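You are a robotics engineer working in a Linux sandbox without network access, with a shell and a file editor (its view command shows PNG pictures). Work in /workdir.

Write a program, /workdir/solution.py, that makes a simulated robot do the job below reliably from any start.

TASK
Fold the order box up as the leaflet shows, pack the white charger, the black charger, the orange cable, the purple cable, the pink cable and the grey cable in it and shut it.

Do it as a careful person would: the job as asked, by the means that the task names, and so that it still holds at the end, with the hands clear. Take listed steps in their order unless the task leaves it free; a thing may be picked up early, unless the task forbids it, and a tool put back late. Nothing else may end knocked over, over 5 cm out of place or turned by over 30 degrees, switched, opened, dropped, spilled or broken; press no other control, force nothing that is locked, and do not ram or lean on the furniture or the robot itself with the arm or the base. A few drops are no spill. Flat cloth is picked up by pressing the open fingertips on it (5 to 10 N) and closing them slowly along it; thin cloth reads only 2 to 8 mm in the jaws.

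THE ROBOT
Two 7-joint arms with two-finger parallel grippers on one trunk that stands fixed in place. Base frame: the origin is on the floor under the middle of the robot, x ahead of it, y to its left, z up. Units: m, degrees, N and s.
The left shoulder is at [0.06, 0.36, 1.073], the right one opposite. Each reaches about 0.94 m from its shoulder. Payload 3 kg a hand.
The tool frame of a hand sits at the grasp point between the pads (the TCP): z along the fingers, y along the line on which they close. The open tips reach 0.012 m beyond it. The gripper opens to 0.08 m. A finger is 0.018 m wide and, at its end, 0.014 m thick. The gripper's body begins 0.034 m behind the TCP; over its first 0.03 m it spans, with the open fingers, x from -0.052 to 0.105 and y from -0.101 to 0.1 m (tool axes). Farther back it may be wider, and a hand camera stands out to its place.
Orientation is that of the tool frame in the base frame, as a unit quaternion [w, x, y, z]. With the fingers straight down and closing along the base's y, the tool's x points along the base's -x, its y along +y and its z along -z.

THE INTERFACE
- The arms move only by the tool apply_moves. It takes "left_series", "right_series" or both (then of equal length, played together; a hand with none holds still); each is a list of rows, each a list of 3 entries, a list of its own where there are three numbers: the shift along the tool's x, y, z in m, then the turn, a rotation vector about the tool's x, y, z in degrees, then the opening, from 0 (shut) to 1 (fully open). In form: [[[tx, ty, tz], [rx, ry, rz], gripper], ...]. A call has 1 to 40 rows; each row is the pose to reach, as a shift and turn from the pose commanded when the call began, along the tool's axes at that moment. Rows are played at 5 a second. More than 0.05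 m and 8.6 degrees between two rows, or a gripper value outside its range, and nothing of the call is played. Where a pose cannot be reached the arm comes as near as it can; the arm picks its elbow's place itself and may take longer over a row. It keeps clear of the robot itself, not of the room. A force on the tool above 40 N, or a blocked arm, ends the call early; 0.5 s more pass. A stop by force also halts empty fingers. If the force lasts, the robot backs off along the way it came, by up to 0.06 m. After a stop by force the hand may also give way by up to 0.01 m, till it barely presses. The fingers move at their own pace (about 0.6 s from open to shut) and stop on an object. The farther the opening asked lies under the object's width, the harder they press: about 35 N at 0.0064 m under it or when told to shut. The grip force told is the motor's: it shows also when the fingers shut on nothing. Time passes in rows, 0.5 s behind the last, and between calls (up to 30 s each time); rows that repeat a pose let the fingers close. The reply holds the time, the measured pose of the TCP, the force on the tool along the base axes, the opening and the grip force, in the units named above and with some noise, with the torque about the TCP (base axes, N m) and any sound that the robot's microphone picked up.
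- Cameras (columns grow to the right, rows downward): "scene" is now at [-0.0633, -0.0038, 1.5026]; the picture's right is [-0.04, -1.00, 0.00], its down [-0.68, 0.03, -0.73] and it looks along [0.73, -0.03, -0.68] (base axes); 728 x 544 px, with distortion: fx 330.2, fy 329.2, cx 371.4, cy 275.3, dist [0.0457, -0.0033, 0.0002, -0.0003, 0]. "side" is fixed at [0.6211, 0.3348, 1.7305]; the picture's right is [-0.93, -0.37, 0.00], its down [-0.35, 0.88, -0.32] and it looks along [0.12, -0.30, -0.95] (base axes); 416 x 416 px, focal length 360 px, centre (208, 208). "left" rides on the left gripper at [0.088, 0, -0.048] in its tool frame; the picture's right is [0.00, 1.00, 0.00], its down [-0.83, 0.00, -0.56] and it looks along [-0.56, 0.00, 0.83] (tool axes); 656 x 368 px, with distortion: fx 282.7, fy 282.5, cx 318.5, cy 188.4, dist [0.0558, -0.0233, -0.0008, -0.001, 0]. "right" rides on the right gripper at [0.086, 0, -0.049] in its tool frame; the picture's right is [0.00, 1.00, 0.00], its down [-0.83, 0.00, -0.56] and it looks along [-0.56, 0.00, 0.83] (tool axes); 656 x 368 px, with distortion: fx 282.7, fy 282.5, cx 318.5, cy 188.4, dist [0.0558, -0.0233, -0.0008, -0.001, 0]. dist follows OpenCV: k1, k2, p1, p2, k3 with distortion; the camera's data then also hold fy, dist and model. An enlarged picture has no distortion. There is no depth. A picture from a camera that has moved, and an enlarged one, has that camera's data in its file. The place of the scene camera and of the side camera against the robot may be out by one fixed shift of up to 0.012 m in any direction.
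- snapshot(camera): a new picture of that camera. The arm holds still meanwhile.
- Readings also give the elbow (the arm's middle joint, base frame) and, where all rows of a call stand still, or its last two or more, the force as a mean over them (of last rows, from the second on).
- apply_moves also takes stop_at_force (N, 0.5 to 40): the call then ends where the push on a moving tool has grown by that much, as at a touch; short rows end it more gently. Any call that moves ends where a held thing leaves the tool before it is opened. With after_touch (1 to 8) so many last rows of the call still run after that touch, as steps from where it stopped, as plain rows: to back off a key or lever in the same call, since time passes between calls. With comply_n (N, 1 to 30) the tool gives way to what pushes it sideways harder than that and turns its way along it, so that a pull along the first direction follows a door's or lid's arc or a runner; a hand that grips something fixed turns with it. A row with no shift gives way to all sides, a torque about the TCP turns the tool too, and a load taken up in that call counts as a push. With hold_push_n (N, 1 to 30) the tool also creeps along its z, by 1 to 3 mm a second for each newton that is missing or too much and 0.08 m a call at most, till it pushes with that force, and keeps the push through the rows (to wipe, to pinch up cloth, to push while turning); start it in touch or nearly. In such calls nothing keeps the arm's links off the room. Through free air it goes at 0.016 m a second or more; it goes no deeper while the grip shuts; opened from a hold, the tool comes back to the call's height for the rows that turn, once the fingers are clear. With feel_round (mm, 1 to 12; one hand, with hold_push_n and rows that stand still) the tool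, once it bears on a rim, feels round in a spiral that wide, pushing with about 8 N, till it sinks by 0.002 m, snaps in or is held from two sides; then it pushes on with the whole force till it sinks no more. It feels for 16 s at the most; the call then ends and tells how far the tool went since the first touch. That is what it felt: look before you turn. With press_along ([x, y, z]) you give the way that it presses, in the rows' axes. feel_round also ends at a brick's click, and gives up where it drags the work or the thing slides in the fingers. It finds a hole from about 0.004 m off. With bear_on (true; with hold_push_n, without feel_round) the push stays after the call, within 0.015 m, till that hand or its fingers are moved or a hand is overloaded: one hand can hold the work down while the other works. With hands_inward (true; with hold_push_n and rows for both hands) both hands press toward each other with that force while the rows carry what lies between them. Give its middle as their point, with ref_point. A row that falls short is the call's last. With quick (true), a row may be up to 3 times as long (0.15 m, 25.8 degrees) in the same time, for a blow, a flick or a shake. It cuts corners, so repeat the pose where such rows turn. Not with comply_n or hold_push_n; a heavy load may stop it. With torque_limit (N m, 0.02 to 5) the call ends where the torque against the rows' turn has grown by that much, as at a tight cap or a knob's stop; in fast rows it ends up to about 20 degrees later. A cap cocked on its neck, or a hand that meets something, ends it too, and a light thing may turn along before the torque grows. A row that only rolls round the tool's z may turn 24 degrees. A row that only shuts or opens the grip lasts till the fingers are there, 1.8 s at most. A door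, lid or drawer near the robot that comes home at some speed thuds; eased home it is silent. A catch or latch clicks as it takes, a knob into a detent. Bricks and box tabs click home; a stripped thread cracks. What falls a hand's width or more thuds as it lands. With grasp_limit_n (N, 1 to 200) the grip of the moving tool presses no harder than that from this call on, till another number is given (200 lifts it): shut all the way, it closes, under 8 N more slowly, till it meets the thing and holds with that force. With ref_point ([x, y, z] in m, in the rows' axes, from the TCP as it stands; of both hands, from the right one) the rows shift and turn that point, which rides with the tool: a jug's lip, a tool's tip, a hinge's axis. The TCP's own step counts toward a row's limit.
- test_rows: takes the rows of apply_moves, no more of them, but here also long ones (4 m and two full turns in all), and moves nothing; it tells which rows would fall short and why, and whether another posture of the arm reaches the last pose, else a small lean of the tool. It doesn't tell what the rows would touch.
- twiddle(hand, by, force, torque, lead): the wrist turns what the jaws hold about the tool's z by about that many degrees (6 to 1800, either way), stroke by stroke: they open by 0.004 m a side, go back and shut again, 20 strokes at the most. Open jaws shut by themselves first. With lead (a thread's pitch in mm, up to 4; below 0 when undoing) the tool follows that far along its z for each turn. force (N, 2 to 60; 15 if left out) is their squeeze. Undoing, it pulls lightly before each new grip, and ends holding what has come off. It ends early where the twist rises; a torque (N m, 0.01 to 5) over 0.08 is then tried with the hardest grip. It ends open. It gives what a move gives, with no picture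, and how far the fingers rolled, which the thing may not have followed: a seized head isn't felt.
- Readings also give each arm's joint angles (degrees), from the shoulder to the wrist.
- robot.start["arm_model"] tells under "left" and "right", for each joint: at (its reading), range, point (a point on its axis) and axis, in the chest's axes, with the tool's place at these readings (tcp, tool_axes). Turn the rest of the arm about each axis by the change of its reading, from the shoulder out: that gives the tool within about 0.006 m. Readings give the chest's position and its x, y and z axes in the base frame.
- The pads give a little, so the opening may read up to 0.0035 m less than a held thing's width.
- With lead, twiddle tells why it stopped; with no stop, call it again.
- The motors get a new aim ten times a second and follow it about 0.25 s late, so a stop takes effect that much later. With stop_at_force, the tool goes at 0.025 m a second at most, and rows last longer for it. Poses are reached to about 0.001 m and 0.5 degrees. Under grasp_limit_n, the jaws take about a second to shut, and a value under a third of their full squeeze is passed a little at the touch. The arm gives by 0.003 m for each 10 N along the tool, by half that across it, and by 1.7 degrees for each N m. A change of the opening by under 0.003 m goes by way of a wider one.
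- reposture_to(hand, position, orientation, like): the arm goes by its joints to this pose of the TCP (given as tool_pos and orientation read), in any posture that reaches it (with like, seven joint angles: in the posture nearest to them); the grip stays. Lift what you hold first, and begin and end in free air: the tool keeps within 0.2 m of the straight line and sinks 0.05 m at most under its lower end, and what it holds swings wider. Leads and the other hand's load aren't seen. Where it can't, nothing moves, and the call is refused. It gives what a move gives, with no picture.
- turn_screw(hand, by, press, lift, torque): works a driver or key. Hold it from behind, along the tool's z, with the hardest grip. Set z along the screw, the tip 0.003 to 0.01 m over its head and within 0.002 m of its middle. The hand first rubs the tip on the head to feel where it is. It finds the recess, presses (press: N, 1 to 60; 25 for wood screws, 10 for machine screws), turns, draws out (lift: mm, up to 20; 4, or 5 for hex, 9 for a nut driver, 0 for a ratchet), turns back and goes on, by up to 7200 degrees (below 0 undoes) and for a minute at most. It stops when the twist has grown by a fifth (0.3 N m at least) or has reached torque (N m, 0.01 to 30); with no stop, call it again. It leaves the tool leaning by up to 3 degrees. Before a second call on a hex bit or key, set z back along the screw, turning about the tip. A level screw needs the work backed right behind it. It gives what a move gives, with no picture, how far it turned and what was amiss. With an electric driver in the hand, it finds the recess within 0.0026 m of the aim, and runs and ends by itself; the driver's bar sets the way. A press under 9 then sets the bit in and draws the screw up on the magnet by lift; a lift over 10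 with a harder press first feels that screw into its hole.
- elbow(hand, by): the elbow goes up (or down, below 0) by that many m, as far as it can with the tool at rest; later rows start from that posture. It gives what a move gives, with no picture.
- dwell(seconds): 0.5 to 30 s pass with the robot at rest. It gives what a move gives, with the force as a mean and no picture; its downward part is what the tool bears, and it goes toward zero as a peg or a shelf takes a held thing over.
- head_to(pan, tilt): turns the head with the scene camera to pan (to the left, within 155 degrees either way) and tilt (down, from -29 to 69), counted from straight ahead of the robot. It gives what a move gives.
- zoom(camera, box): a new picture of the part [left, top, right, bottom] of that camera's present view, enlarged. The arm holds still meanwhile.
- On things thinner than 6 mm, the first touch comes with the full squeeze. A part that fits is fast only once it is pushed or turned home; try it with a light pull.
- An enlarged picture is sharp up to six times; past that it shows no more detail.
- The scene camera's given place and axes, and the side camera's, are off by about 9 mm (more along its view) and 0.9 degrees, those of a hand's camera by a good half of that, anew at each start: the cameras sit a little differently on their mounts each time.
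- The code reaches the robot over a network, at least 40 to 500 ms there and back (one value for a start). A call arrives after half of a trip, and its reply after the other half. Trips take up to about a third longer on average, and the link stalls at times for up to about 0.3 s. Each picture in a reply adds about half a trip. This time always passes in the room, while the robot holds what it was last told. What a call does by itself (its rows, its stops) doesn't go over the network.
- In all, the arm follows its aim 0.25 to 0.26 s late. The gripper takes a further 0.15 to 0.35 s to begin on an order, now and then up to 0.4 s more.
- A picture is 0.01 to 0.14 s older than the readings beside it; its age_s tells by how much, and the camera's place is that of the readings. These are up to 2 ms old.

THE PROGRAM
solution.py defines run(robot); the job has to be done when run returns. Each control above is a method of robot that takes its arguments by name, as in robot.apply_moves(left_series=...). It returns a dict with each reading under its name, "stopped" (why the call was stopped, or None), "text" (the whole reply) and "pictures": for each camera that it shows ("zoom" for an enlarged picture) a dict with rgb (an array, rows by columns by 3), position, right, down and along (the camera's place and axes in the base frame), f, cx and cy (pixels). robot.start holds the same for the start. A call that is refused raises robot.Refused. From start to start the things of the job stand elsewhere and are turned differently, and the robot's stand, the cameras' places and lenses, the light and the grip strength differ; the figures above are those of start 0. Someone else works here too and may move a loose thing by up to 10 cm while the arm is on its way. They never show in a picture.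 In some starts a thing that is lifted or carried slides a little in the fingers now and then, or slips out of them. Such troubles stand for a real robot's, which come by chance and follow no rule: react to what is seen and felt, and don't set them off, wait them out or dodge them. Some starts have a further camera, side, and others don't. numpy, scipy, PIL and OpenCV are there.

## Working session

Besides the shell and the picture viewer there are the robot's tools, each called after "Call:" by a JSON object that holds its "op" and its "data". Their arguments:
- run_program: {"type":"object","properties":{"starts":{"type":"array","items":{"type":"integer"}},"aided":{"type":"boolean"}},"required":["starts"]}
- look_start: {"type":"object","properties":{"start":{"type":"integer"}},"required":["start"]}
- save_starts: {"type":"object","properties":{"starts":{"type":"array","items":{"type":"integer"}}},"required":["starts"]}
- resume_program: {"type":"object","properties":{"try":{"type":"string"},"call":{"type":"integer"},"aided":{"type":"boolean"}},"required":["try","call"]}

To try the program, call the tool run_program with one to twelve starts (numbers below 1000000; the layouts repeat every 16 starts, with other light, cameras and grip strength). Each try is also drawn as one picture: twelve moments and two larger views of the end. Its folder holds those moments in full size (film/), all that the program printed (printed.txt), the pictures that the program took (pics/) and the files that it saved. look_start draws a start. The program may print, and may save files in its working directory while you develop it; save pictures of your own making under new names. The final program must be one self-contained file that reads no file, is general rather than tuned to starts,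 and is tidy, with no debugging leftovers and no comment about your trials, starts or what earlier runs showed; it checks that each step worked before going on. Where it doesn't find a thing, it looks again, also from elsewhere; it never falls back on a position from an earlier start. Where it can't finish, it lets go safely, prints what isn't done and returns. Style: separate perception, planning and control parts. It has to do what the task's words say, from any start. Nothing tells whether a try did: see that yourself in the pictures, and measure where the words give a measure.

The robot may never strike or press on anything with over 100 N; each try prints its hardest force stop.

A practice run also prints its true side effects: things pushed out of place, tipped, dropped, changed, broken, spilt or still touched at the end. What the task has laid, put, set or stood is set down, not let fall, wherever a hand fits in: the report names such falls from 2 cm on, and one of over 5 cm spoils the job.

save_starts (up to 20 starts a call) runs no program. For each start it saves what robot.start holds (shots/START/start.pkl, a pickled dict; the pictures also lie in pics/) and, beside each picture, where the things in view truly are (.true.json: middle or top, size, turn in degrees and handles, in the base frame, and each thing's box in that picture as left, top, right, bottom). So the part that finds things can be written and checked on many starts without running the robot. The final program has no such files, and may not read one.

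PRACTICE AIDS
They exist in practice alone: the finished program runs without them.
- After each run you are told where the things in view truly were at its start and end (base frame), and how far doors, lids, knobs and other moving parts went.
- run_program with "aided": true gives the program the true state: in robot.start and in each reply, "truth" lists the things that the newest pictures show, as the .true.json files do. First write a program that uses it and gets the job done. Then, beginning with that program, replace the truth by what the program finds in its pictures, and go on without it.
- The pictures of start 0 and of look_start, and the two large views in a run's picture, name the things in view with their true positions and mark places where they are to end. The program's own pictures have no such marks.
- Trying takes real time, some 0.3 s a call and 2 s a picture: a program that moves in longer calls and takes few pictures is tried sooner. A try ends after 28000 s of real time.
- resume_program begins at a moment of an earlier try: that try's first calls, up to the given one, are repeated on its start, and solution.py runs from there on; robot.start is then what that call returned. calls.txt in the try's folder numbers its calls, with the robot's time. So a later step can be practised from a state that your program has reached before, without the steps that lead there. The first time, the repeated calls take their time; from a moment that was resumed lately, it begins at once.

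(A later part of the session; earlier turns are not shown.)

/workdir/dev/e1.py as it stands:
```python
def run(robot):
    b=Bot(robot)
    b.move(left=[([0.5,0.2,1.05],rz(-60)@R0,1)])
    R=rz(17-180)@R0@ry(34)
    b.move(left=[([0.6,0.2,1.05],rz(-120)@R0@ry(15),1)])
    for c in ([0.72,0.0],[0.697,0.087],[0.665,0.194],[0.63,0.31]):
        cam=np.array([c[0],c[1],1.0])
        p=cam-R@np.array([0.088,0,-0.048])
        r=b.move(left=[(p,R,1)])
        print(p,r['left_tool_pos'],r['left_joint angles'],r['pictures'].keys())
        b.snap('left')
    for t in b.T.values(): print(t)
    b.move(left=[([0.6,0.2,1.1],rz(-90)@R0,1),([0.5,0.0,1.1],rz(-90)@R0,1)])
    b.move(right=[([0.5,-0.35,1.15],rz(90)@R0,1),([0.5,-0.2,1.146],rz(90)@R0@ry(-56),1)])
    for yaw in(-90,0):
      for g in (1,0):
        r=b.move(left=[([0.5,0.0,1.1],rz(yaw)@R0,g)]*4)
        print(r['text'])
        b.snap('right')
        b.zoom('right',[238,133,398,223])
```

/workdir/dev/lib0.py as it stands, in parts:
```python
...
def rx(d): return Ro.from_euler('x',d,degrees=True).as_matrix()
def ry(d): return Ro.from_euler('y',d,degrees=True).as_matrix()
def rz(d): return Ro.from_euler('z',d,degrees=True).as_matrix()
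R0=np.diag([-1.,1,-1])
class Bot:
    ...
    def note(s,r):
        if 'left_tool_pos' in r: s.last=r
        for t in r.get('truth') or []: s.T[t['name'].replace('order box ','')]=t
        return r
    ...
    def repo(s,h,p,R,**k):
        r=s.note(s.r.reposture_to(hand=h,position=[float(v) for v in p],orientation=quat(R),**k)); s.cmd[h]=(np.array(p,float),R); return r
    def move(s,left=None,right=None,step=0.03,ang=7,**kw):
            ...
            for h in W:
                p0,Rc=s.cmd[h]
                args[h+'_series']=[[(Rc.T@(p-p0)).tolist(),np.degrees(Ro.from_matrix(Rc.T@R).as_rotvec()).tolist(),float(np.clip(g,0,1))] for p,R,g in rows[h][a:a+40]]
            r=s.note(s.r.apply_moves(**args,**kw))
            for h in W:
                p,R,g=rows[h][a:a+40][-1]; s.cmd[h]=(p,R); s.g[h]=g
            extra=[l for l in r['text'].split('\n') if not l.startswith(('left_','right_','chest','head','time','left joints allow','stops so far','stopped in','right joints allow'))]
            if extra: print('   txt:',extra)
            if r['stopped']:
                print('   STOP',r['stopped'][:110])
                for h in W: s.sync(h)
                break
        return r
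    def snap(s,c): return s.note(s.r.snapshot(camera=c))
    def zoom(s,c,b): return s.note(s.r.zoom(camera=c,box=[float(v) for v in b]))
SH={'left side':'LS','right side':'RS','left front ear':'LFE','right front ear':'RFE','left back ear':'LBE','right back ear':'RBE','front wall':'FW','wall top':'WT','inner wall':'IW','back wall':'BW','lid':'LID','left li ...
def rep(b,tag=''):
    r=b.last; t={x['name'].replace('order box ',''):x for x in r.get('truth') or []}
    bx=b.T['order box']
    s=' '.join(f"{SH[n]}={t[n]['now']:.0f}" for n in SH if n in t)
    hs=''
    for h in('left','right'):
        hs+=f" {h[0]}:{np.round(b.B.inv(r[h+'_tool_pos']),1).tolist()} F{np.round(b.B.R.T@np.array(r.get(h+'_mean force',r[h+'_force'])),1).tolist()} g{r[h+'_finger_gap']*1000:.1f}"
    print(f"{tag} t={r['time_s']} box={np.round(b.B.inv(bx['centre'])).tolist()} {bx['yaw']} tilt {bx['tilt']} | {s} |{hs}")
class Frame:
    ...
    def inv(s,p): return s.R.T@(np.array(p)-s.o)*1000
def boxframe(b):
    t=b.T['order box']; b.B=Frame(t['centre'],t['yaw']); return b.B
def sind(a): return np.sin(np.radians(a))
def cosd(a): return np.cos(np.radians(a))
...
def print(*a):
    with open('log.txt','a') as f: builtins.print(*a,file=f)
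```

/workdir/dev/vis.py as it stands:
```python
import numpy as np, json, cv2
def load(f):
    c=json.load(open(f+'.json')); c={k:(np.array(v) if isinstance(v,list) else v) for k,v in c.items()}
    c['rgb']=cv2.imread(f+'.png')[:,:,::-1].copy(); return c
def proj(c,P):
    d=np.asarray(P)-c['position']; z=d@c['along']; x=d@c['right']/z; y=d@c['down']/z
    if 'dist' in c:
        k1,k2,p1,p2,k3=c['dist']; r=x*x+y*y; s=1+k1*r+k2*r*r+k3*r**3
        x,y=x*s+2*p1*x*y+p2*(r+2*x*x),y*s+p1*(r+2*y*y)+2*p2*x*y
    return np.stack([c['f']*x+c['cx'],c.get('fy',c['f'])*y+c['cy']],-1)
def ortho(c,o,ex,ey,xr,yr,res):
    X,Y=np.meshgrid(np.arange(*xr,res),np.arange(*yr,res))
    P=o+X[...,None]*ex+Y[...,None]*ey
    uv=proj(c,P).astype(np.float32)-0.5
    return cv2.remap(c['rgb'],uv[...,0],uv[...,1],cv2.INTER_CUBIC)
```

```bash
cd /workdir && python3 - <<'EOF'
s=open('dev/lib0.py').read()
s=s.replace("            if r['stopped']:\n","            if 'out of reach' in r['text'] and not r['stopped']: r['stopped']='short'\n            if r['stopped']:\n")
open('dev/lib0.py','w').write(s)
EOF
cat > dev/e2.py <<'EOF'
W=[(None,None,None)]
def run(robot):
    b=Bot(robot); B=boxframe(b)
    RL=B.R@rx(-35)@rz(-90)@R0
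    def pad(x,y,z,t,off=-14.3):
        R=ry(-t); p=np.array([x,y,z])+R@np.array([off,0,12.2])
        return (b.B(*p),b.B.R@R@rz(90)@R0,1 if off>0 else 0)
    def st(tag):
        r=b.last; print(tag,r['time_s'],'LS',b.T['left side']['now'],'edge',np.round(b.B.inv(b.T['left side']['pivot'])[0]-50,1),b.T['order box']['yaw'],b.T['order box']['tilt'],np.round(b.B.inv(r['right_tool_pos']),1),np.round(B.R.T@r.get('right_mean force',r['right_force']),1),np.round(B.R.T@r.get('left_mean force',r['left_force']),1))
    Y=-35
    b.move(left=[(B(-10,30,150),RL,1)],right=[pad(-147,Y-40,100,0)])
    b.snap('left'); b.snap('right')
    b.move(left=[(B(0,30,35),RL,0.7)]*3,right=[pad(-147,Y,20,0)]*3); rep(b)
    b.move(left=[(B(0,30,15),RL,0.7),(B(-4,32,2),RL,0.7)]+W*3,step=0.003); rep(b)
    for k in range(4):
        z,pre,step,inw=0.6,1.5,0.05,2.5
        boxframe(b); e=-141.5; t=0
        b.move(right=[pad(e-3,Y,8,t),W[0],pad(e-3,Y,z,t),W[0],pad(e+pre,Y,z,t)]+W*3,step=0.003); st('pre')
        b.move(right=[pad(e+pre+inw,Y,8,t)],step=step); st('up')
        if b.T['left side']['now']>4: break
        b.move(right=[pad(e-10,Y,8,t),pad(e-10,Y,15,t)]); st('off')
    def arc(a,r=45): return pad(-91.5-r*cosd(a),Y,0.5+r*sind(a)*(1-a/300),0)
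    for a0,a1 in((10,15),(15,20),(20,25),(25,30),(30,45),(45,60)):
        b.move(right=[arc(a) for a in np.linspace(a0,a1,3)]+[arc(a1)]*5); st(f'a{a1}')
    if b.T['left side']['now']<5: return
    b.move(right=[pad(-135,Y,10,0),pad(-150,Y,10,0)],step=0.01); st('off')
    for x in (-105,-93,-83,-73,-63):
        b.move(right=[pad(-145,Y,4,0),pad(-135,Y,4,0),pad(-110,Y,25,0),pad(x,Y,30,0)]+W*5,step=0.008); st(f'x{x}')
        b.move(right=[pad(-145,Y,25,0)],step=0.015); st('off')
    for i in range(3):
        b.note(robot.dwell(seconds=10)); st('dwell')
EOF
cat dev/lib0.py dev/e2.py > solution.py
```

```text
(no output)
```

Call:
{"op": "run_program", "data": {"starts": [10], "aided": true}}

```text
start 10: the program ran to its end; ended at 38 s after 19 calls; force stops 0; side effects: order box is still touched; order box back is still touched; picture: runs/011_start10/film.png
truly, at the start (base frame, m): order box middle [0.681, -0.045, 0.741], turned 0.0 degrees; white charger middle [0.688, -0.299, 0.752], turned 118.0 degrees; order box inside top [0.681, -0.043, 0.743], turned 0.0 degrees; black charger middle [0.863, -0.127, 0.752], turned -135.0 degrees; orange cable middle [0.602, -0.295, 0.749], turned -178.0 degrees; purple cable middle [0.838, -0.322, 0.749], turned 174.0 degrees; pink cable middle [0.866, -0.239, 0.749], turned -148.0 degrees; grey cable middle [0.668, -0.451, 0.749], turned 83.0 degrees; order box left front ear middle [0.565, -0.158, 0.741], turned to -0.0 degrees (shut 90.0, open 0.0); order box left back ear middle [0.564, 0.066, 0.741], turned to 0.0 degrees (shut 90.0, open 0.0); order box left side middle [0.564, -0.045, 0.741], turned to 0.0 degrees (shut 90.0, open 0.0); order box inner wall middle [0.682, -0.213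, 0.741], turned to -0.0 degrees (shut 90.0, open 0.0); order box left lid wing middle [0.573, 0.176, 0.741], turned to 0.0 degrees (shut 90.0, open 0.0); order box wall top middle [0.682, -0.185, 0.741], turned to -0.0 degrees (shut 90.0, open 0.0); order box front wall middle [0.681, -0.157, 0.741], turned to -0.0 degrees (shut 90.0, open 0.0); order box back wall middle [0.68, 0.067, 0.741], turned to -0.0 degrees (shut 90.0, open 0.0)
truly, at the end (base frame, m): order box middle [0.682, -0.044, 0.741], turned 0.0 degrees; white charger middle [0.688, -0.299, 0.752], turned 118.0 degrees; order box inside top [0.682, -0.043, 0.743], turned 0.0 degrees; black charger middle [0.863, -0.127, 0.752], turned -135.0 degrees; orange cable middle [0.602, -0.295, 0.749], turned -178.0 degrees; purple cable middle [0.838, -0.322, 0.749], turned 174.0 degrees; pink cable middle [0.866, -0.239, 0.749], turned -148.0 degrees; grey cable middle [0.668, -0.451, 0.749], turned 83.0 degrees; order box left side middle [0.565, -0.045, 0.742], turned to 0.8 degrees (shut 90.0, open 0.0); order box back wall middle [0.681, 0.067, 0.741], turned to 0.1 degrees (shut 90.0, open 0.0); order box left front ear middle [0.566, -0.158, 0.742], turned to -0.0 degrees (shut 90.0, open 0.0); order box right side middle [0.798, -0.044, 0.742], turned to 0.1 degrees (shut 90.0, open 0.0); order box front wall middle [0.683, -0.156, 0.741], turned to -0.0 degrees (shut 90.0, open 0.0); order box right back ear middle [0.797, 0.068, 0.742], turned to 0.1 degrees (shut 90.0, open 0.0); order box left back ear middle [0.564, 0.066, 0.742], turned to 0.1 degrees (shut 90.0, open 0.0); order box wall top middle [0.683, -0.185, 0.742], turned to -0.0 degrees (shut 90.0, open 0.0)
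truly, parts that move: order box left front ear turns from 90 (shut) to 0 (open) degrees: -0 at the start, -0 to -0 on the way, -0 at the end; order box left back ear turns from 90 (shut) to 0 (open) degrees: 0 at the start, 0 to 0.1 on the way, 0.1 at the end; order box left side turns from 90 (shut) to 0 (open) degrees: 0 at the start, 0 to 16 on the way, 0.8 at the end; order box inner wall turns from 90 (shut) to 0 (open) degrees: -0 at the start, -0 to -0 on the way, -0 at the end; order box left lid wing turns from 90 (shut) to 0 (open) degrees: 0 at the start, 0 to 0 on the way, 0 at the end; order box wall top turns from 90 (shut) to 0 (open) degrees: -0 at the start, -0 to -0 on the way, -0 at the end; order box front wall turns from 90 (shut) to 0 (open) degrees: -0 at the start, -0 to -0 on the way, -0 at the end; order box back wall turns from 90 (shut) to 0 (open) degrees: -0 at the start, -0 to 0.1 on the way, 0.1 at the end
```

```bash
cd /workdir && cat $(ls -d runs/* | tail -1)/log.txt
```

```text
 t=5.8 box=[0.0, 0.0, 1.0] 0.0 tilt 0 | LS=0 RS=0 LFE=-0 LBE=0 RBE=0 FW=-0 WT=-0 BW=-0 | l:[1.2, 29.4, 34.5] F[0.4, -0.0, -0.2] g56.0 r:[-161.6, -34.6, 31.4] F[-0.2, 0.1, -0.2] g0.0
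 t=9.4 box=[0.0, 0.0, 1.0] 0.0 tilt 0 | LS=0 RS=0 LFE=-0 LBE=0 RBE=0 FW=-0 WT=-0 BW=0 | l:[0.5, 29.6, 17.7] F[3.1, -4.8, 27.7] g55.5 r:[-162.1, -34.7, 31.8] F[0.0, 0.1, -0.0] g0.0
pre 13.1 LS 0.1 edge -141.0 0.0 0 [-155.4  -35.6   12.8] [ 0.2 -0.2 -0.2] [ 2.9 -5.2 27.6]
up 13.9 LS 0.1 edge -141.0 0.0 0 [-152.4  -34.9   19.9] [-0.2  0.3  0.2] [ 2.7 -4.  28.9]
off 15.0 LS 0.1 edge -141.0 0.0 0 [-166.5  -35.    27.3] [-0.1  0.6 -0.8] [ 2.9 -5.1 27.2]
pre 18.4 LS 0.1 edge -141.0 0.0 0 [-154.7  -35.    13.3] [-0.  -0.2 -0.2] [ 2.9 -5.2 27.7]
up 19.3 LS 0.1 edge -141.0 0.0 0 [-151.8  -35.9   20.9] [ 0.5 -0.2  0.8] [ 3.6 -5.2 27.9]
off 20.4 LS 0.1 edge -141.0 0.0 0 [-167.2  -35.    27. ] [ 0.  -0.9 -0.4] [ 2.9 -5.2 26.7]
pre 23.8 LS 0.1 edge -141.0 0.0 0 [-154.4  -35.6   13.4] [-0.  -0.1 -0.1] [ 2.6 -5.  27.8]
up 24.7 LS 5.8 edge -141.0 0.0 0 [-153.4  -35.3   19.3] [-3.7 -0.6 -1.7] [ 3.6 -5.2 27. ]
a15 26.9 LS 9.4 edge -141.0 0.0 0 [-152.5  -35.4   22.5] [-7.3 -0.6 -1.5] [ 2.9 -4.9 27.6]
a20 29.2 LS 12.4 edge -141.0 0.0 0 [-151.9  -35.7   25.2] [-7.2 -0.5 -2.1] [ 2.9 -4.6 27.5]
a25 31.5 LS 16.0 edge -141.0 0.0 0 [-150.5  -35.7   28.1] [-8.9 -0.2 -2.4] [ 3.  -4.4 27.7]
a30 33.7 LS 0.8 edge -141.0 0.0 0 [-145.   -34.9   32.9] [ 0.1  0.2 -0.3] [ 3.1 -4.3 27.6]
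a45 36.0 LS 0.8 edge -141.0 0.0 0 [-137.6  -35.1   40. ] [0.1 0.  0.1] [ 3.  -4.5 27.7]
a60 38.2 LS 0.8 edge -141.0 0.0 0 [-128.7  -35.5   43.5] [-0.   0.2 -0.2] [ 2.6 -4.2 27.8]
```

```bash
cd /workdir && python3 - <<'EOF'
s=open('dev/e2.py').read()
a=s.index("    for k in range(4):"); c=s.index("    if b.T['left side']['now']<5: return")
s=s[:a]+'''    for k in range(4):
        boxframe(b); e=-141.5; t=0
        b.move(right=[pad(e-2,Y,6,t),W[0],pad(e-2,Y,-0.7,t),W[0],pad(e+2,Y,-0.7,t)]+W*3,step=0.002); st('pre')
        b.move(right=[pad(e+4,Y,6,t)],step=0.05); st('up')
        if b.T['left side']['now']>2.5: break
        b.move(right=[pad(e-10,Y,8,t),pad(e-10,Y,15,t)]); st('off')
    def arc(a,r=44): return pad(-91.5-r*cosd(a),Y,r*sind(a),0)
    for a0,a1 in((10,15),(15,20),(20,25),(25,30),(30,35),(35,45),(45,60)):
        b.move(right=[arc(a) for a in np.linspace(a0,a1,3)]+[arc(a1)]*5); st(f'a{a1}')
'''+s[c:]
s=s.replace('off=-14.3','off=-13.3')
open('dev/e2.py','w').write(s)
EOF
cat dev/lib0.py dev/e2.py > solution.py
```

```text
(no output)
```

Call:
{"op": "run_program", "data": {"starts": [10], "aided": true}}

```text
start 10: the program ran to its end; ended at 94 s after 28 calls; force stops 1, the hardest at 40 N; side effects: order box is still touched; picture: runs/012_start10/film.png
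truly, at the start (base frame, m): order box middle [0.681, -0.045, 0.741], turned 0.0 degrees; white charger middle [0.688, -0.299, 0.752], turned 118.0 degrees; order box inside top [0.681, -0.043, 0.743], turned 0.0 degrees; black charger middle [0.863, -0.127, 0.752], turned -135.0 degrees; orange cable middle [0.602, -0.295, 0.749], turned -178.0 degrees; purple cable middle [0.838, -0.322, 0.749], turned 174.0 degrees; pink cable middle [0.866, -0.239, 0.749], turned -148.0 degrees; grey cable middle [0.668, -0.451, 0.749], turned 83.0 degrees; order box left front ear middle [0.565, -0.158, 0.741], turned to -0.0 degrees (shut 90.0, open 0.0); order box left back ear middle [0.564, 0.066, 0.741], turned to 0.0 degrees (shut 90.0, open 0.0); order box left side middle [0.564, -0.045, 0.741], turned to 0.0 degrees (shut 90.0, open 0.0); order box inner wall middle [0.682, -0.213, 0.741], turned to -0.0 degrees (shut 90.0, open 0.0); order box left lid wing middle [0.573, 0.176, 0.741], turned to 0.0 degrees (shut 90.0, open 0.0); order box wall top middle [0.682, -0.185, 0.741], turned to -0.0 degrees (shut 90.0, open 0.0); order box front wall middle [0.681, -0.157, 0.741], turned to -0.0 degrees (shut 90.0, open 0.0); order box back wall middle [0.68, 0.067, 0.741], turned to -0.0 degrees (shut 90.0, open 0.0)
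truly, at the end (base frame, m): order box middle [0.739, -0.025, 0.741], turned 11.0 degrees; white charger middle [0.688, -0.299, 0.752], turned 118.0 degrees; order box inside top [0.738, -0.023, 0.743], turned 11.0 degrees; black charger middle [0.908, -0.111, 0.752], turned -175.0 degrees; orange cable middle [0.602, -0.295, 0.749], turned -178.0 degrees; purple cable middle [0.838, -0.322, 0.749], turned 174.0 degrees; pink cable middle [0.866, -0.239, 0.749], turned -148.0 degrees; grey cable middle [0.668, -0.451, 0.749], turned 83.0 degrees; order box left side middle [0.63, -0.045, 0.758], turned to 41.2 degrees (shut 90.0, open 0.0); order box back wall middle [0.718, 0.085, 0.741], turned to 0.0 degrees (shut 90.0, open 0.0); order box left back ear middle [0.61, 0.064, 0.758], turned to 0.1 degrees (shut 90.0, open 0.0); order box front wall middle [0.759, -0.135, 0.742], turned to 0.0 degrees (shut 90.0, open 0.0); order box left front ear middle [0.651, -0.156, 0.758], turned to -0.0 degrees (shut 90.0, open 0.0); order box right side middle [0.853, -0.003, 0.742], turned to 0.4 degrees (shut 90.0, open 0.0); order box wall top middle [0.764, -0.163, 0.742], turned to -0.0 degrees (shut 90.0, open 0.0); order box right back ear middle [0.833, 0.106, 0.742], turned to 0.2 degrees (shut 90.0, open 0.0)
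truly, parts that move: order box left front ear turns from 90 (shut) to 0 (open) degrees: -0 at the start, -0 to -0 on the way, -0 at the end; order box left back ear turns from 90 (shut) to 0 (open) degrees: 0 at the start, 0 to 0.1 on the way, 0.1 at the end; order box left side turns from 90 (shut) to 0 (open) degrees: 0 at the start, 0 to 78.3 on the way, 41.2 at the end; order box inner wall turns from 90 (shut) to 0 (open) degrees: -0 at the start, -0 to -0 on the way, -0 at the end; order box left lid wing turns from 90 (shut) to 0 (open) degrees: 0 at the start, 0 to 0 on the way, 0 at the end; order box wall top turns from 90 (shut) to 0 (open) degrees: -0 at the start, -0 to -0 on the way, -0 at the end; order box front wall turns from 90 (shut) to 0 (open) degrees: -0 at the start, -0 to 0.2 on the way, 0 at the end; order box back wall turns from 90 (shut) to 0 (open) degrees: -0 at the start, -0 to 0.1 on the way, 0 at the end
```

```bash
cd /workdir && cat $(ls -d runs/* | tail -1)/log.txt
```

```text
 t=6.1 box=[0.0, 0.0, 1.0] 0.0 tilt 0 | LS=0 RS=0 LFE=-0 LBE=0 RBE=0 FW=-0 WT=-0 BW=-0 | l:[0.7, 29.8, 34.5] F[0.4, 0.0, -0.2] g56.0 r:[-160.5, -34.1, 31.6] F[0.1, 0.3, -0.3] g0.0
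 t=9.7 box=[0.0, 0.0, 1.0] 0.0 tilt 0 | LS=0 RS=0 LFE=-0 LBE=0 RBE=0 FW=-0 WT=-0 BW=0 | l:[-0.2, 30.0, 17.8] F[0.3, -3.8, 28.8] g55.9 r:[-161.0, -34.1, 32.1] F[-0.1, -0.0, 0.4] g0.0
pre 14.4 LS 0.0 edge -141.0 0.0 0 [-154.4  -35.1   12.4] [-2.4  0.3  0.6] [ 0.2 -3.9 28.2]
up 15.3 LS 5.7 edge -141.0 0.0 0 [-153.9  -35.    17.4] [-4.6 -0.8 -2.1] [ 0.4 -2.8 29.1]
a15 17.5 LS 10.1 edge -141.0 0.0 0 [-152.   -35.1   21.1] [-9.  -0.2 -1.7] [ 1.3 -3.8 28. ]
a20 19.8 LS 14.3 edge -140.0 1.0 0 [-150.9  -35.2   25. ] [-9.6  0.1 -2.1] [ 2.7 -3.6 27.9]
a25 22.1 LS 18.0 edge -140.0 1.0 0 [-149.3  -35.3   28.1] [-11.4  -2.1  -1.6] [ 3.8 -3.6 27.3]
a30 24.3 LS 22.9 edge -140.0 1.0 0 [-147.7  -35.2   31.9] [-11.4  -2.4  -0.7] [ 4.4 -3.  27.4]
a35 26.6 LS 27.7 edge -139.0 1.0 0 [-145.5  -35.    35.6] [-12.6  -3.    1. ] [ 4.9 -2.8 26.9]
a45 28.8 LS 37.3 edge -139.0 1.0 0 [-140.9  -34.8   42.7] [-11.8  -2.6   3.3] [ 5.1 -2.9 26.8]
a60 31.1 LS 54.1 edge -139.0 1.0 0 [-130.7  -34.7   52.7] [-11.4  -1.7   8.6] [ 5.8 -2.7 26.6]
off 33.0 LS 19.3 edge -139.0 1.0 0 [-162.9  -34.8   22.6] [0.2 0.2 0.6] [ 4.4 -2.1 27.8]
x-105 36.4 LS 68.9 edge -139.0 1.0 0 [-120.  -34.   45.] [-6.4 -1.2  6.4] [ 5.2 -2.5 26.8]
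off 37.7 LS 33.7 edge -139.0 1.0 0 [-157.6  -35.1   36.7] [-0.6  0.1  1.1] [ 4.7 -3.3 27.1]
x-93 41.9 LS 78.3 edge -137.0 2.0 0 [-112.8  -34.6   41.1] [-18.2  -1.9   3.2] [11.2 -3.  25. ]
off 43.6 LS 40.2 edge -137.0 2.0 0 [-158.3  -34.2   37.4] [-0.7 -0.5 -0.2] [ 8.8 -4.1 27. ]
   STOP stopped in row 15 (left hand): the force on the tool passed its limit at 40 N (the readings are from after the
x-83 47.2 LS 50.7 edge -113.0 7.0 0 [-106.2  -33.5   42.8] [-0.2 -0.2 -0.8] [0.7 0.1 1.3]
off 48.7 LS 41.2 edge -113.0 7.0 0 [-159.5  -35.    37.4] [-0.2  1.   0.5] [-0.5  0.6  0.1]
x-73 53.4 LS 46.0 edge -92.0 10.0 0 [-85.9 -34.2  42.6] [-0.3 -0.  -0.2] [ 0.1 -0.2  0.6]
off 55.0 LS 41.2 edge -92.0 10.0 0 [-158.6  -34.5   35.6] [-0.5 -0.5  0. ] [-0.6 -1.2  0.1]
x-63 59.9 LS 44.5 edge -82.0 11.0 0 [-77.1 -35.5  42. ] [-0.7 -0.1 -0.2] [ 0.1 -0.1  0.6]
off 61.8 LS 41.2 edge -82.0 11.0 0 [-159.   -34.3   37.2] [-0.5  0.4  0.4] [ 1.  -0.3  0.1]
dwell 72.4 LS 41.2 edge -82.0 11.0 0 [-158.9  -34.3   37.1] [ 0.  -0.  -0.1] [-0.2  0.1  0.3]
dwell 83.1 LS 41.2 edge -82.0 11.0 0 [-158.9  -34.3   37.1] [-0.1 -0.  -0. ] [-0.   0.1  0.3]
dwell 93.7 LS 41.2 edge -82.0 11.0 0 [-158.9  -34.3   37.1] [-0.1  0.1 -0. ] [-0.   0.1  0.4]
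```

```bash
cd /workdir && cat > dev/t.py <<'EOF'
import sys; sys.path.insert(0,'dev')
from vis import *
ims=[]
for i in range(16):
    c=load(f'shots/{i}/pics/000_side')
    im=ortho(c,np.array([0,0,0.74]),np.array([0,-1.,0]),np.array([-1.,0,0]),(-0.75,0.85),(-1.25,-0.4),0.004).copy()
    for x in (0.5,0.6,0.9,1.0): cv2.line(im,(0,int((1.25-x)/0.004)),(400,int((1.25-x)/0.004)),(255,0,0),1)
    for y in (-0.5,0,0.5): cv2.line(im,(int((0.75-y)/0.004),0),(int((0.75-y)/0.004),300),(0,0,255),1)
    cv2.putText(im,str(i),(5,20),0,0.6,(255,255,0),2)
    ims.append(im)
cv2.imwrite('pics/a.png',np.vstack([np.hstack(ims[k:k+4]) for k in range(0,16,4)])[:,:,::-1])
EOF
python3 dev/t.py
```

```text
(no output)
```

View /workdir/pics/a.png

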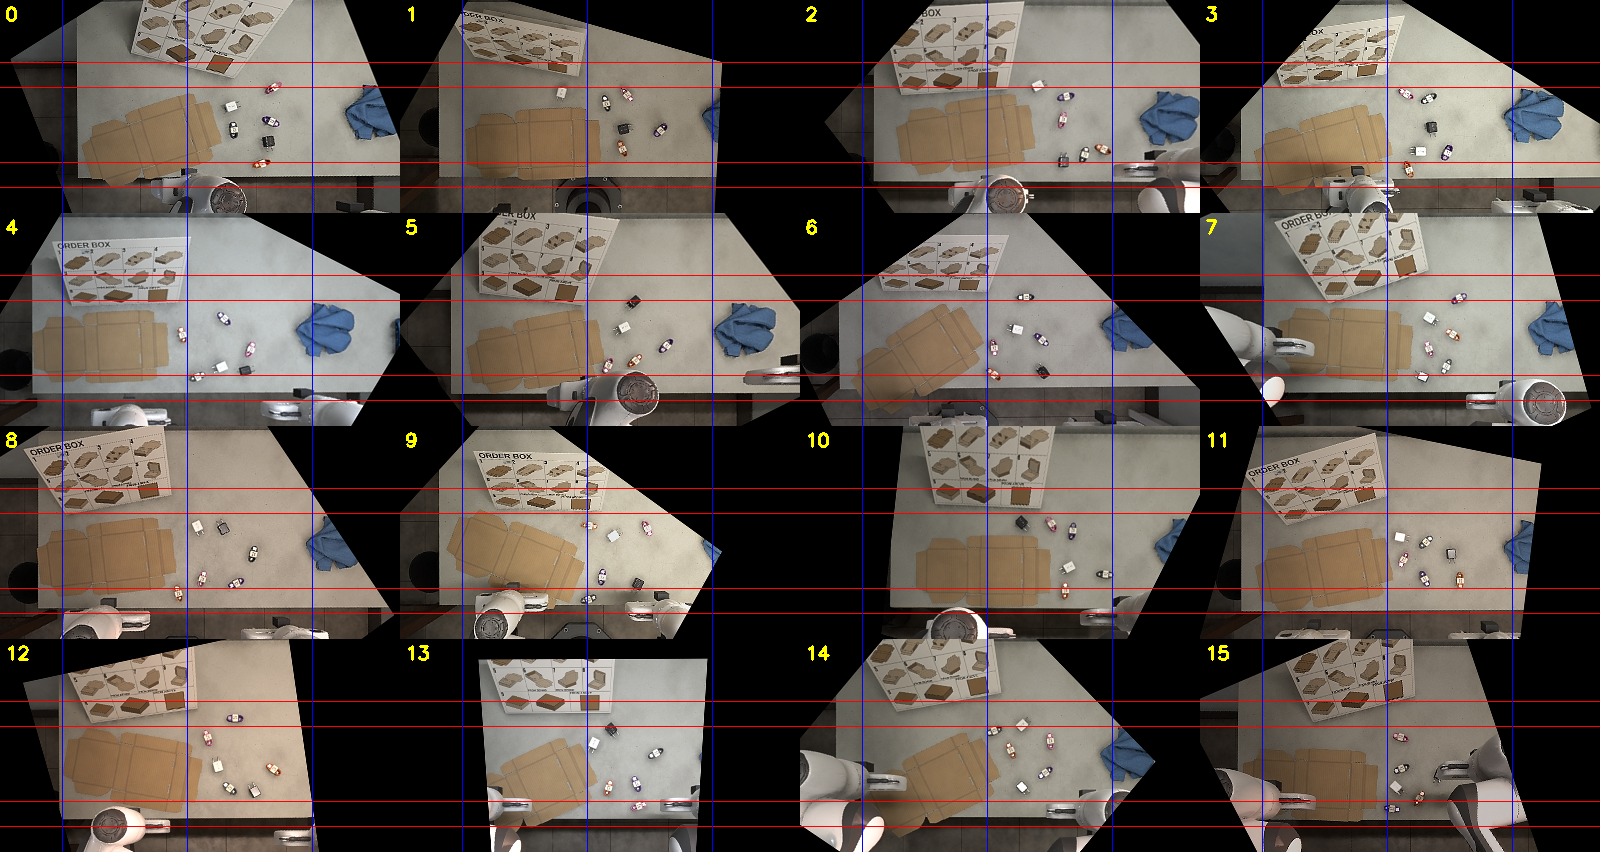

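```bash
cd /workdir && cat > dev/lib1.py <<'EOF'
W=[(None,None,None)]
TIP=12.2; HW=8.6; TH=13.3
def T(b,x,y,z,yaw=0,gap=0,ax=0,ay=0,off=(0,0)):
    """finger-tip point (offset in box axes before tilt) at x,y,z; ax, ay: tilt about box x, y"""
    R=rx(ax)@ry(ay); p=np.array([x,y,z])+R@np.array([-off[0],-off[1],TIP])
    return (b.B(*p),b.B.R@R@rz(yaw)@R0,gap/80)
def ang(b,n): return b.T[[k for k,v in SH.items() if v==n][0]]['now']
def fine(b):
    t={x['name'].replace('order box ',''):x for x in b.last['truth']}
    c=t['order box']; ys=[]
    for n,s in(('left side',180),('right side',0),('front wall',-90),('back wall',90)):
        if n in t:
            d=np.array(t[n]['pivot'])-c['centre']; ys.append((np.degrees(np.arctan2(d[1],d[0]))-s+180)%360-180)
    b.B=Frame(c['centre'],np.mean(ys+[c['yaw']]*2)); return b.B
def hold(b,h,x,y,yaw=0,gap=80,ax=0,ay=0,depth=10,z=3,off=(0,0)):
    k=dict(yaw=yaw,gap=gap,ax=ax,ay=ay,off=off)
    b.move(**{h:[T(b,x,y,z+15,**k)]+W},step=0.02)
    b.move(**{h:[T(b,x,y,z,**k),T(b,x-0.3*depth,y+(0.15 if h=='left' else -0.15)*depth,z-depth,**k)]+W*3},step=0.004); rep(b,'hold')
def look(b,cam='side',size=0.42,at=(0,60,30)):
    p=b.r.start['pictures'].get(cam) if cam in b.r.start['pictures'] else None
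    if p is None or cam!='side':
        if not hasattr(b,'cams'): b.cams={}
        if cam not in b.cams: b.cams[cam]=b.snap(cam)['pictures'][cam]
        p=b.cams[cam]
    d=b.B(*at)-p['position']; z=d@p['along']; u=p['f']*(d@p['right'])/z+p['cx']; v=p['f']*(d@p['down'])/z+p['cy']; s=p['f']*size/z/2
    H,Wd=p['rgb'].shape[:2]
    return b.zoom(cam,[max(0,u-s),max(0,v-s*H/Wd),min(Wd,u+s),min(H,v+s*H/Wd)])
EOF
cat > dev/e3.py <<'EOF'
def side(b,h,s,y,yaw,name,final=128):
    k=dict(yaw=yaw,gap=0,off=(-s*HW,0))
    e=141.5
    b.move(**{h:[T(b,s*(e+3),y,15,**k)]+W},step=0.02)
    b.move(**{h:[T(b,s*(e+3),y,-0.7,**k),W[0],T(b,s*(e-2),y,-0.7,**k)]+W*3},step=0.0025); rep(b,'pre')
    b.move(**{h:[T(b,s*(e-4),y,6,**k)]+W*3}); rep(b,'up')
    arc=lambda a,r=45: T(b,s*(91.5+r*cosd(a)),y,r*sind(a),**k)
    b.move(**{h:[arc(a) for a in range(10,31,5)]+W*3}); rep(b,'30')
    b.move(**{h:[arc(a) for a in range(35,61,5)]+W*3}); rep(b,'60')
    b.move(**{h:[arc(a) for a in range(65,91,5)]+W*3}); rep(b,'90')
    b.move(**{h:[arc(a) for a in range(95,111,5)]+W*3}); rep(b,'110')
    b.move(**{h:[arc(a) for a in np.linspace(115,final,4)]+W*3}); rep(b,'fin')
    b.move(**{h:[arc(a,55) for a in np.linspace(final,80,6)]+[T(b,s*120,y,80,**k)]}); rep(b,'rel')
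def run(robot):
    b=Bot(robot); fine(b)
    b.move(left=[T(b,0,30,100,gap=80)],right=[([0.55,-0.25,0.95],R0,0)])
    b.snap('left')
    hold(b,'left',0,30,depth=4)
    b.B=Frame([0.645,0.04],0)
    b.move(left=[T(b,-1.2,30.6,-1,gap=80)]+W*3,step=0.008,ang=2); rep(b,'drag')
    b.move(left=[T(b,0,30,20,gap=80)],step=0.005); rep(b)
    fine(b)
    b.move(left=[T(b,45,60,60,yaw=-90,gap=80),T(b,45,60,60,yaw=-180,gap=80)],right=[T(b,-160,-55,100),T(b,-160,-55,60)]); rep(b)
    hold(b,'left',45,60,yaw=-180)
    look(b)
    side(b,'right',-1,-55,0,'LS')
    b.move(left=[T(b,45,60,20,yaw=-180,gap=80)],step=0.005); fine(b)
    b.move(left=[T(b,155,55,40,yaw=-180)],right=[T(b,-45,-60,80,gap=80)]); rep(b)
    hold(b,'right',-45,-60)
    look(b)
    side(b,'left',1,55,-180,'RS')
    look(b); rep(b)
EOF
cat dev/lib0.py dev/lib1.py dev/e3.py > solution.py
```

```text
(no output)
```

Call:
{"op": "run_program", "data": {"starts": [2], "aided": true}}

```text
start 2: the program ran to its end; ended at 58 s after 34 calls; force stops 0; side effects: order box is still touched; order box front is still touched; picture: runs/013_start2/film.png
truly, at the start (base frame, m): order box middle [0.726, 0.013, 0.741], turned 8.0 degrees; white charger middle [0.91, -0.201, 0.752], turned -64.0 degrees; order box inside top [0.725, 0.014, 0.743], turned 8.0 degrees; black charger middle [0.62, -0.296, 0.752], turned -2.0 degrees; orange cable middle [0.661, -0.453, 0.749], turned -118.0 degrees; purple cable middle [0.867, -0.306, 0.749], turned -79.0 degrees; pink cable middle [0.776, -0.293, 0.749], turned 168.0 degrees; grey cable middle [0.639, -0.378, 0.749], turned 163.0 degrees; order box left back ear middle [0.595, 0.106, 0.741], turned to 0.0 degrees (shut 90.0, open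 0.0); order box left side middle [0.61, -0.004, 0.741], turned to 0.0 degrees (shut 90.0, open 0.0); order box left lid wing middle [0.589, 0.217, 0.741], turned to 0.0 degrees (shut 90.0, open 0.0); order box left front ear middle [0.626, -0.115, 0.741], turned to -0.0 degrees (shut 90.0, open 0.0); order box back wall middle [0.71, 0.123, 0.741], turned to -0.0 degrees (shut 90.0, open 0.0); order box lid middle [0.695, 0.229, 0.741], turned to 0.0 degrees (shut 90.0, open 0.0); order box inner wall middle [0.75, -0.154, 0.741], turned to -0.0 degrees (shut 90.0, open 0.0); order box front wall middle [0.742, -0.098, 0.741], turned to -0.0 degrees (shut 90.0, open 0.0)
truly, at the end (base frame, m): order box middle [0.688, 0.024, 0.741], turned 7.0 degrees; white charger middle [0.91, -0.201, 0.752], turned -64.0 degrees; order box inside top [0.688, 0.026, 0.743], turned 7.0 degrees; black charger middle [0.62, -0.296, 0.752], turned -2.0 degrees; orange cable middle [0.661, -0.453, 0.749], turned -118.0 degrees; purple cable middle [0.867, -0.306, 0.749], turned -79.0 degrees; pink cable middle [0.776, -0.293, 0.749], turned 168.0 degrees; grey cable middle [0.639, -0.378, 0.749], turned 163.0 degrees; order box front wall middle [0.701, -0.087, 0.741], turned to -0.0 degrees (shut 90.0, open 0.0); order box left front ear middle [0.586, -0.102, 0.741], turned to 0.0 degrees (shut 90.0, open 0.0); order box wall top middle [0.705, -0.115, 0.741], turned to 0.0 degrees (shut 90.0, open 0.0); order box left side middle [0.572, 0.01, 0.741], turned to 0.0 degrees (shut 90.0, open 0.0); order box right side middle [0.804, 0.038, 0.742], turned to 0.1 degrees (shut 90.0, open 0.0); order box right back ear middle [0.79, 0.149, 0.742], turned to 0.1 degrees (shut 90.0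, open 0.0); order box inner wall middle [0.708, -0.143, 0.741], turned to -0.0 degrees (shut 90.0, open 0.0); order box back wall middle [0.674, 0.135, 0.741], turned to 0.0 degrees (shut 90.0, open 0.0)
truly, parts that move: order box left back ear turns from 90 (shut) to 0 (open) degrees: 0 at the start, 0 to 0.1 on the way, 0.1 at the end; order box left side turns from 90 (shut) to 0 (open) degrees: 0 at the start, 0 to 4.2 on the way, 0 at the end; order box left lid wing turns from 90 (shut) to 0 (open) degrees: 0 at the start, 0 to 0.1 on the way, 0.1 at the end; order box left front ear turns from 90 (shut) to 0 (open) degrees: -0 at the start, -0 to -0 on the way, 0 at the end; order box back wall turns from 90 (shut) to 0 (open) degrees: -0 at the start, -0 to -0 on the way, 0 at the end; order box lid turns from 90 (shut) to 0 (open) degrees: 0 at the start, 0 to 0 on the way, -0 at the end; order box inner wall turns from 90 (shut) to 0 (open) degrees: -0 at the start, -0 to -0 on the way, -0 at the end; order box front wall turns from 90 (shut) to 0 (open) degrees: -0 at the start, -0 to -0 on the way, -0 at the end
```

```bash
cd /workdir && cat $(ls -d runs/* | tail -1)/log.txt
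```

```text
hold t=6.8 box=[0.0, 0.0, 1.0] 8.0 tilt 0 | LS=0 RS=0 LFE=-0 LBE=0 RBE=0 FW=-0 WT=-0 BW=0 | l:[-1.1, 30.5, 15.2] F[-1.2, -0.2, 6.7] g79.7 r:[-210.6, -235.4, 209.8] F[-0.2, -0.3, -0.1] g0.2
drag t=10.2 box=[42.0, -16.0, 1.0] 6.0 tilt 0 | LS=0 RS=0 LBE=0 RBE=0 FW=0 BW=0 LID=-0 LW=0 | l:[0.5, 32.1, 15.2] F[2.0, -0.6, 7.8] g79.7 r:[-94.2, -289.7, 209.8] F[0.2, 0.3, 0.0] g0.2
 t=11.8 box=[41.0, -16.0, 1.0] 6.0 tilt 0 | LS=0 RS=0 LFE=0 LBE=0 RBE=0 FW=0 BW=0 LID=-0 | l:[-1.1, 30.6, 31.4] F[0.0, 0.0, 0.6] g79.8 r:[-94.0, -289.7, 209.7] F[-0.2, 0.0, 0.0] g0.2
 t=17.4 box=[0.0, 0.0, 1.0] 6.0 tilt 0 | LS=0 RS=0 LFE=0 LBE=0 RBE=0 FW=0 BW=0 LID=-0 | l:[44.0, 59.8, 72.5] F[-0.2, -0.2, 0.5] g79.8 r:[-160.3, -54.1, 72.3] F[0.7, -0.2, -0.3] g0.2
hold t=21.3 box=[0.0, 0.0, 1.0] 6.0 tilt 0 | LS=0 RS=0 LFE=0 LBE=0 RBE=0 BW=0 LID=-0 RW=0 | l:[43.7, 61.3, 15.0] F[-3.3, 1.9, 17.6] g79.9 r:[-160.6, -54.2, 72.7] F[-0.3, -0.0, 0.1] g0.2
pre t=26.0 box=[0.0, 0.0, 1.0] 6.0 tilt 0 | LS=0 RS=0 LFE=0 LBE=0 RBE=0 FW=0 BW=0 LID=-0 | l:[43.8, 61.3, 15.0] F[-2.2, 1.6, 17.2] g80.0 r:[-149.5, -55.0, 12.2] F[-3.9, 0.8, 3.6] g0.2
up t=27.3 box=[1.0, -0.0, 1.0] 7.0 tilt 0 | LS=4 RS=0 LFE=-0 LBE=0 RBE=0 FW=0 BW=0 LID=-0 | l:[44.1, 60.9, 15.0] F[-1.0, 0.5, 16.8] g80.0 r:[-148.1, -56.0, 17.1] F[-3.9, -0.2, -0.8] g0.2
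30 t=29.5 box=[3.0, -0.0, 1.0] 7.0 tilt 0 | LS=0 RS=0 LFE=-0 LBE=0 RBE=0 FW=0 BW=0 LID=-0 | l:[45.3, 61.1, 15.1] F[2.2, -0.4, 15.9] g80.0 r:[-138.6, -55.2, 34.4] F[-0.0, -0.1, 0.0] g0.2
60 t=31.9 box=[3.0, -0.0, 1.0] 7.0 tilt 0 | LS=0 RS=0 LFE=-0 RBE=0 FW=0 WT=0 BW=0 LID=-0 | l:[45.3, 61.1, 15.1] F[2.4, 0.1, 15.7] g80.0 r:[-123.8, -54.9, 50.1] F[0.0, 0.1, 0.0] g0.2
   txt: ['right hand out of reach, approached as far as the arm can: row 6 (row 6: the arm would meet the other arm; short by 0.005 m and 0.0 degrees)']
   STOP short
90 t=33.7 box=[3.0, -0.0, 1.0] 7.0 tilt 0 | LS=0 RS=0 LFE=-0 RBE=0 FW=0 WT=0 BW=0 LID=-0 | l:[45.3, 61.1, 15.1] F[2.8, -0.2, 16.8] g80.0 r:[-106.2, -54.5, 55.6] F[0.3, -0.3, -0.2] g0.2
   txt: ['right hand out of reach, approached as far as the arm can: row 1 (row 1: the arm would meet the other arm; short by 0.01 m and 0.0 degrees)']
   STOP short
110 t=34.4 box=[3.0, -0.0, 1.0] 7.0 tilt 0 | LS=0 RS=0 LFE=-0 RBE=0 FW=0 WT=0 BW=0 LID=-0 | l:[45.3, 61.1, 15.1] F[3.0, -1.1, 15.2] g80.0 r:[-106.2, -54.4, 55.7] F[0.2, 0.2, -0.6] g0.2
   txt: ['right hand out of reach, approached as far as the arm can: row 1 (row 1: the arm would meet the other arm; short by 0.025 m and 0.0 degrees)']
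   STOP short
fin t=35.2 box=[3.0, -0.0, 1.0] 7.0 tilt 0 | LS=0 RS=0 LFE=-0 RBE=0 FW=0 WT=0 BW=0 LID=-0 | l:[45.3, 61.1, 15.1] F[1.9, -0.5, 15.2] g80.0 r:[-106.2, -54.4, 55.7] F[0.2, 0.2, -0.6] g0.2
   txt: ['right hand out of reach, approached as far as the arm can: row 1 (row 1: the arm would meet the other arm; short by 0.019 m and 0.0 degrees)']
   STOP short
rel t=36.0 box=[3.0, -0.0, 1.0] 7.0 tilt 0 | LS=0 RS=0 LFE=-0 RBE=0 FW=0 WT=0 BW=0 LID=-0 | l:[45.3, 61.1, 15.1] F[2.1, -0.5, 15.5] g80.0 r:[-106.2, -54.4, 55.7] F[0.0, 0.1, -0.4] g0.2
   txt: ['left hand out of reach, approached as far as the arm can: row 4 (row 4: the arm is stretched; short by 0.016 m and 0.0 degrees)']
   STOP short
 t=39.2 box=[0.0, 0.0, 1.0] 7.0 tilt 0 | LS=0 RS=0 LFE=-0 RBE=0 FW=0 WT=0 IW=-0 BW=0 | l:[138.3, 57.2, 50.1] F[0.4, 0.7, 0.1] g0.0 r:[-43.2, -61.1, 94.3] F[0.2, -0.0, 0.2] g80.4
hold t=43.4 box=[0.0, 0.0, 1.0] 7.0 tilt 0 | LS=0 RS=0 LFE=0 RBE=0 FW=-0 WT=0 IW=-0 BW=0 | l:[138.2, 56.9, 50.1] F[0.3, 0.1, 0.2] g0.0 r:[-44.2, -60.7, 15.1] F[0.1, 1.2, 17.0] g80.3
   txt: ['left hand out of reach, approached as far as the arm can: row 1 (row 1: the arm is stretched; short by 0.012 m and 0.0 degrees)']
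   STOP short
   txt: ['left hand out of reach, approached as far as the arm can: row 3 (row 3: the arm is stretched; short by 0.004 m and 0.0 degrees)']
   STOP short
pre t=45.5 box=[0.0, 0.0, 1.0] 7.0 tilt 0 | LS=0 RS=0 LFE=0 RBE=0 FW=-0 WT=0 IW=-0 BW=0 | l:[138.8, 58.0, 44.8] F[-0.6, 0.3, -0.5] g0.0 r:[-44.2, -60.8, 15.1] F[0.2, 1.4, 15.5] g80.3
   txt: ['left hand out of reach, approached as far as the arm can: row 1 (row 1: the arm is stretched; short by 0.026 m and 0.0 degrees)']
   STOP short
up t=46.4 box=[0.0, 0.0, 1.0] 7.0 tilt 0 | LS=0 RS=0 LFE=0 RBE=0 FW=-0 WT=0 IW=-0 BW=0 | l:[138.2, 58.3, 42.8] F[-0.0, 0.7, -1.5] g0.0 r:[-44.2, -60.8, 15.1] F[-1.1, 2.4, 18.0] g80.3
   txt: ['left hand out of reach, approached as far as the arm can: row 1 (row 1: the arm is stretched; short by 0.02 m and 0.0 degrees)']
   STOP short
30 t=47.2 box=[0.0, 0.0, 1.0] 7.0 tilt 0 | LS=0 RS=0 LFE=0 RBE=0 FW=-0 WT=0 IW=-0 BW=0 | l:[138.3, 58.5, 40.5] F[-0.4, 0.2, 0.0] g0.0 r:[-44.2, -60.8, 15.1] F[-0.4, 0.5, 17.2] g80.3
60 t=49.5 box=[0.0, 0.0, 1.0] 7.0 tilt 0 | LS=0 RS=0 LFE=0 RBE=0 FW=-0 WT=0 IW=-0 BW=0 | l:[123.3, 54.8, 49.2] F[0.2, 0.1, 0.2] g0.0 r:[-44.2, -60.8, 15.1] F[0.4, 1.4, 17.0] g80.3
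90 t=51.9 box=[0.0, 0.0, 1.0] 7.0 tilt 0 | LS=0 RS=0 LFE=0 RBE=0 FW=-0 WT=0 IW=-0 BW=0 | l:[99.6, 54.9, 54.8] F[0.0, -0.2, 0.0] g0.0 r:[-44.2, -60.8, 15.1] F[0.1, 1.3, 16.7] g80.3
110 t=53.9 box=[0.0, 0.0, 1.0] 7.0 tilt 0 | LS=0 RS=0 LFE=0 RBE=0 FW=-0 WT=0 IW=-0 BW=0 | l:[84.7, 54.9, 52.9] F[0.1, 0.1, 0.3] g0.0 r:[-44.2, -60.8, 15.1] F[-0.0, 1.3, 17.1] g80.3
fin t=55.9 box=[0.0, 0.0, 1.0] 7.0 tilt 0 | LS=0 RS=0 LFE=0 RBE=0 FW=-0 WT=0 IW=-0 BW=0 | l:[71.3, 55.2, 45.4] F[-0.1, -0.0, -0.3] g0.0 r:[-44.2, -60.8, 15.1] F[-0.1, 1.5, 17.2] g80.3
rel t=58.0 box=[0.0, 0.0, 1.0] 7.0 tilt 0 | LS=0 RS=0 LFE=0 RBE=0 FW=-0 WT=0 IW=-0 BW=0 | l:[129.6, 54.5, 89.2] F[-0.4, -0.8, -0.4] g0.0 r:[-44.2, -60.8, 15.1] F[0.1, 0.2, 16.2] g80.3
 t=58.0 box=[0.0, 0.0, 1.0] 7.0 tilt 0 | LS=0 RS=0 LFE=0 RBE=0 FW=-0 WT=0 IW=-0 BW=0 | l:[129.6, 54.5, 89.2] F[-0.4, -0.8, -0.4] g0.0 r:[-44.2, -60.8, 15.1] F[0.1, 0.2, 16.2] g80.3
```

```bash
cd /workdir && cat > dev/e4.py <<'EOF'
import re
def test(b,left=None,right=None):
    args={}
    for h,w in(('left',left),('right',right)):
        if w:
            p0,Rc=b.cmd[h]
            args[h+'_series']=[[(Rc.T@(p-p0)).tolist(),np.degrees(Ro.from_matrix(Rc.T@R).as_rotvec()).tolist(),float(g)] for p,R,g in w]
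    return b.r.test_rows(**args)
def run(robot):
    b=Bot(robot); fine(b)
    b.move(left=[T(b,0,30,100,gap=80)],right=[([0.55,-0.25,0.95],R0,0)])
    b.snap('left')
    for k,depth,step,d in ((dict(gap=80),4,0.002,(-20,0)),(dict(gap=80),10,0.002,(0,20)),(dict(gap=80),10,0.008,(-20,0)),(dict(gap=80,ay=-10,off=(-HW,0)),4,0.002,(-20,0)),(dict(gap=0),4,0.002,(20,0)),(dict(gap=80,ay=-10,off=(-HW,0)),4,0.008,(-30,0)),(dict(gap=80),1.5,0.002,(0,20))):
        B=fine(b); print(k,depth,step,d)
        hold(b,'left',0,30,depth=depth,**k)
        b.move(left=[(b.cmd['left'][0]+B.R@np.array([*d,0])/1000,None,None)],step=step); rep(b,'drag')
        b.move(left=[(b.cmd['left'][0]+[0,0,0.02],None,None)],step=0.005)
    b.B=Frame([0.645,0.04],0)
    b.move(left=[T(b,0,150,40,yaw=-90)],right=[T(b,0,-200,40,yaw=45)])
    r=test(b,left=[T(b,0,50,3,yaw=-90)]*2,right=[T(b,0,-200,3,yaw=90),T(b,0,50,3,yaw=90)]); print(r)
    for ly in(0,-90,-180):
        for ryaw in(0,90,170):
            out=[]
            for dx,dy in((0,-1),(-.707,-.707),(-1,0),(.707,-.707)):
                ds=list(range(280,60,-10))
                L=[T(b,0,60,3,yaw=ly)]*(len(ds)+1)
                Rr=[T(b,dx*280,-220,3,yaw=ryaw)]+[T(b,dx*d,60+dy*d,3,yaw=ryaw) for d in ds]
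                r=test(b,left=L,right=Rr)
                print(ly,ryaw,dx,dy,r['text'][:200].replace('\n',' '))
EOF
cat dev/lib0.py dev/lib1.py dev/e4.py > solution.py
```

```text
(no output)
```

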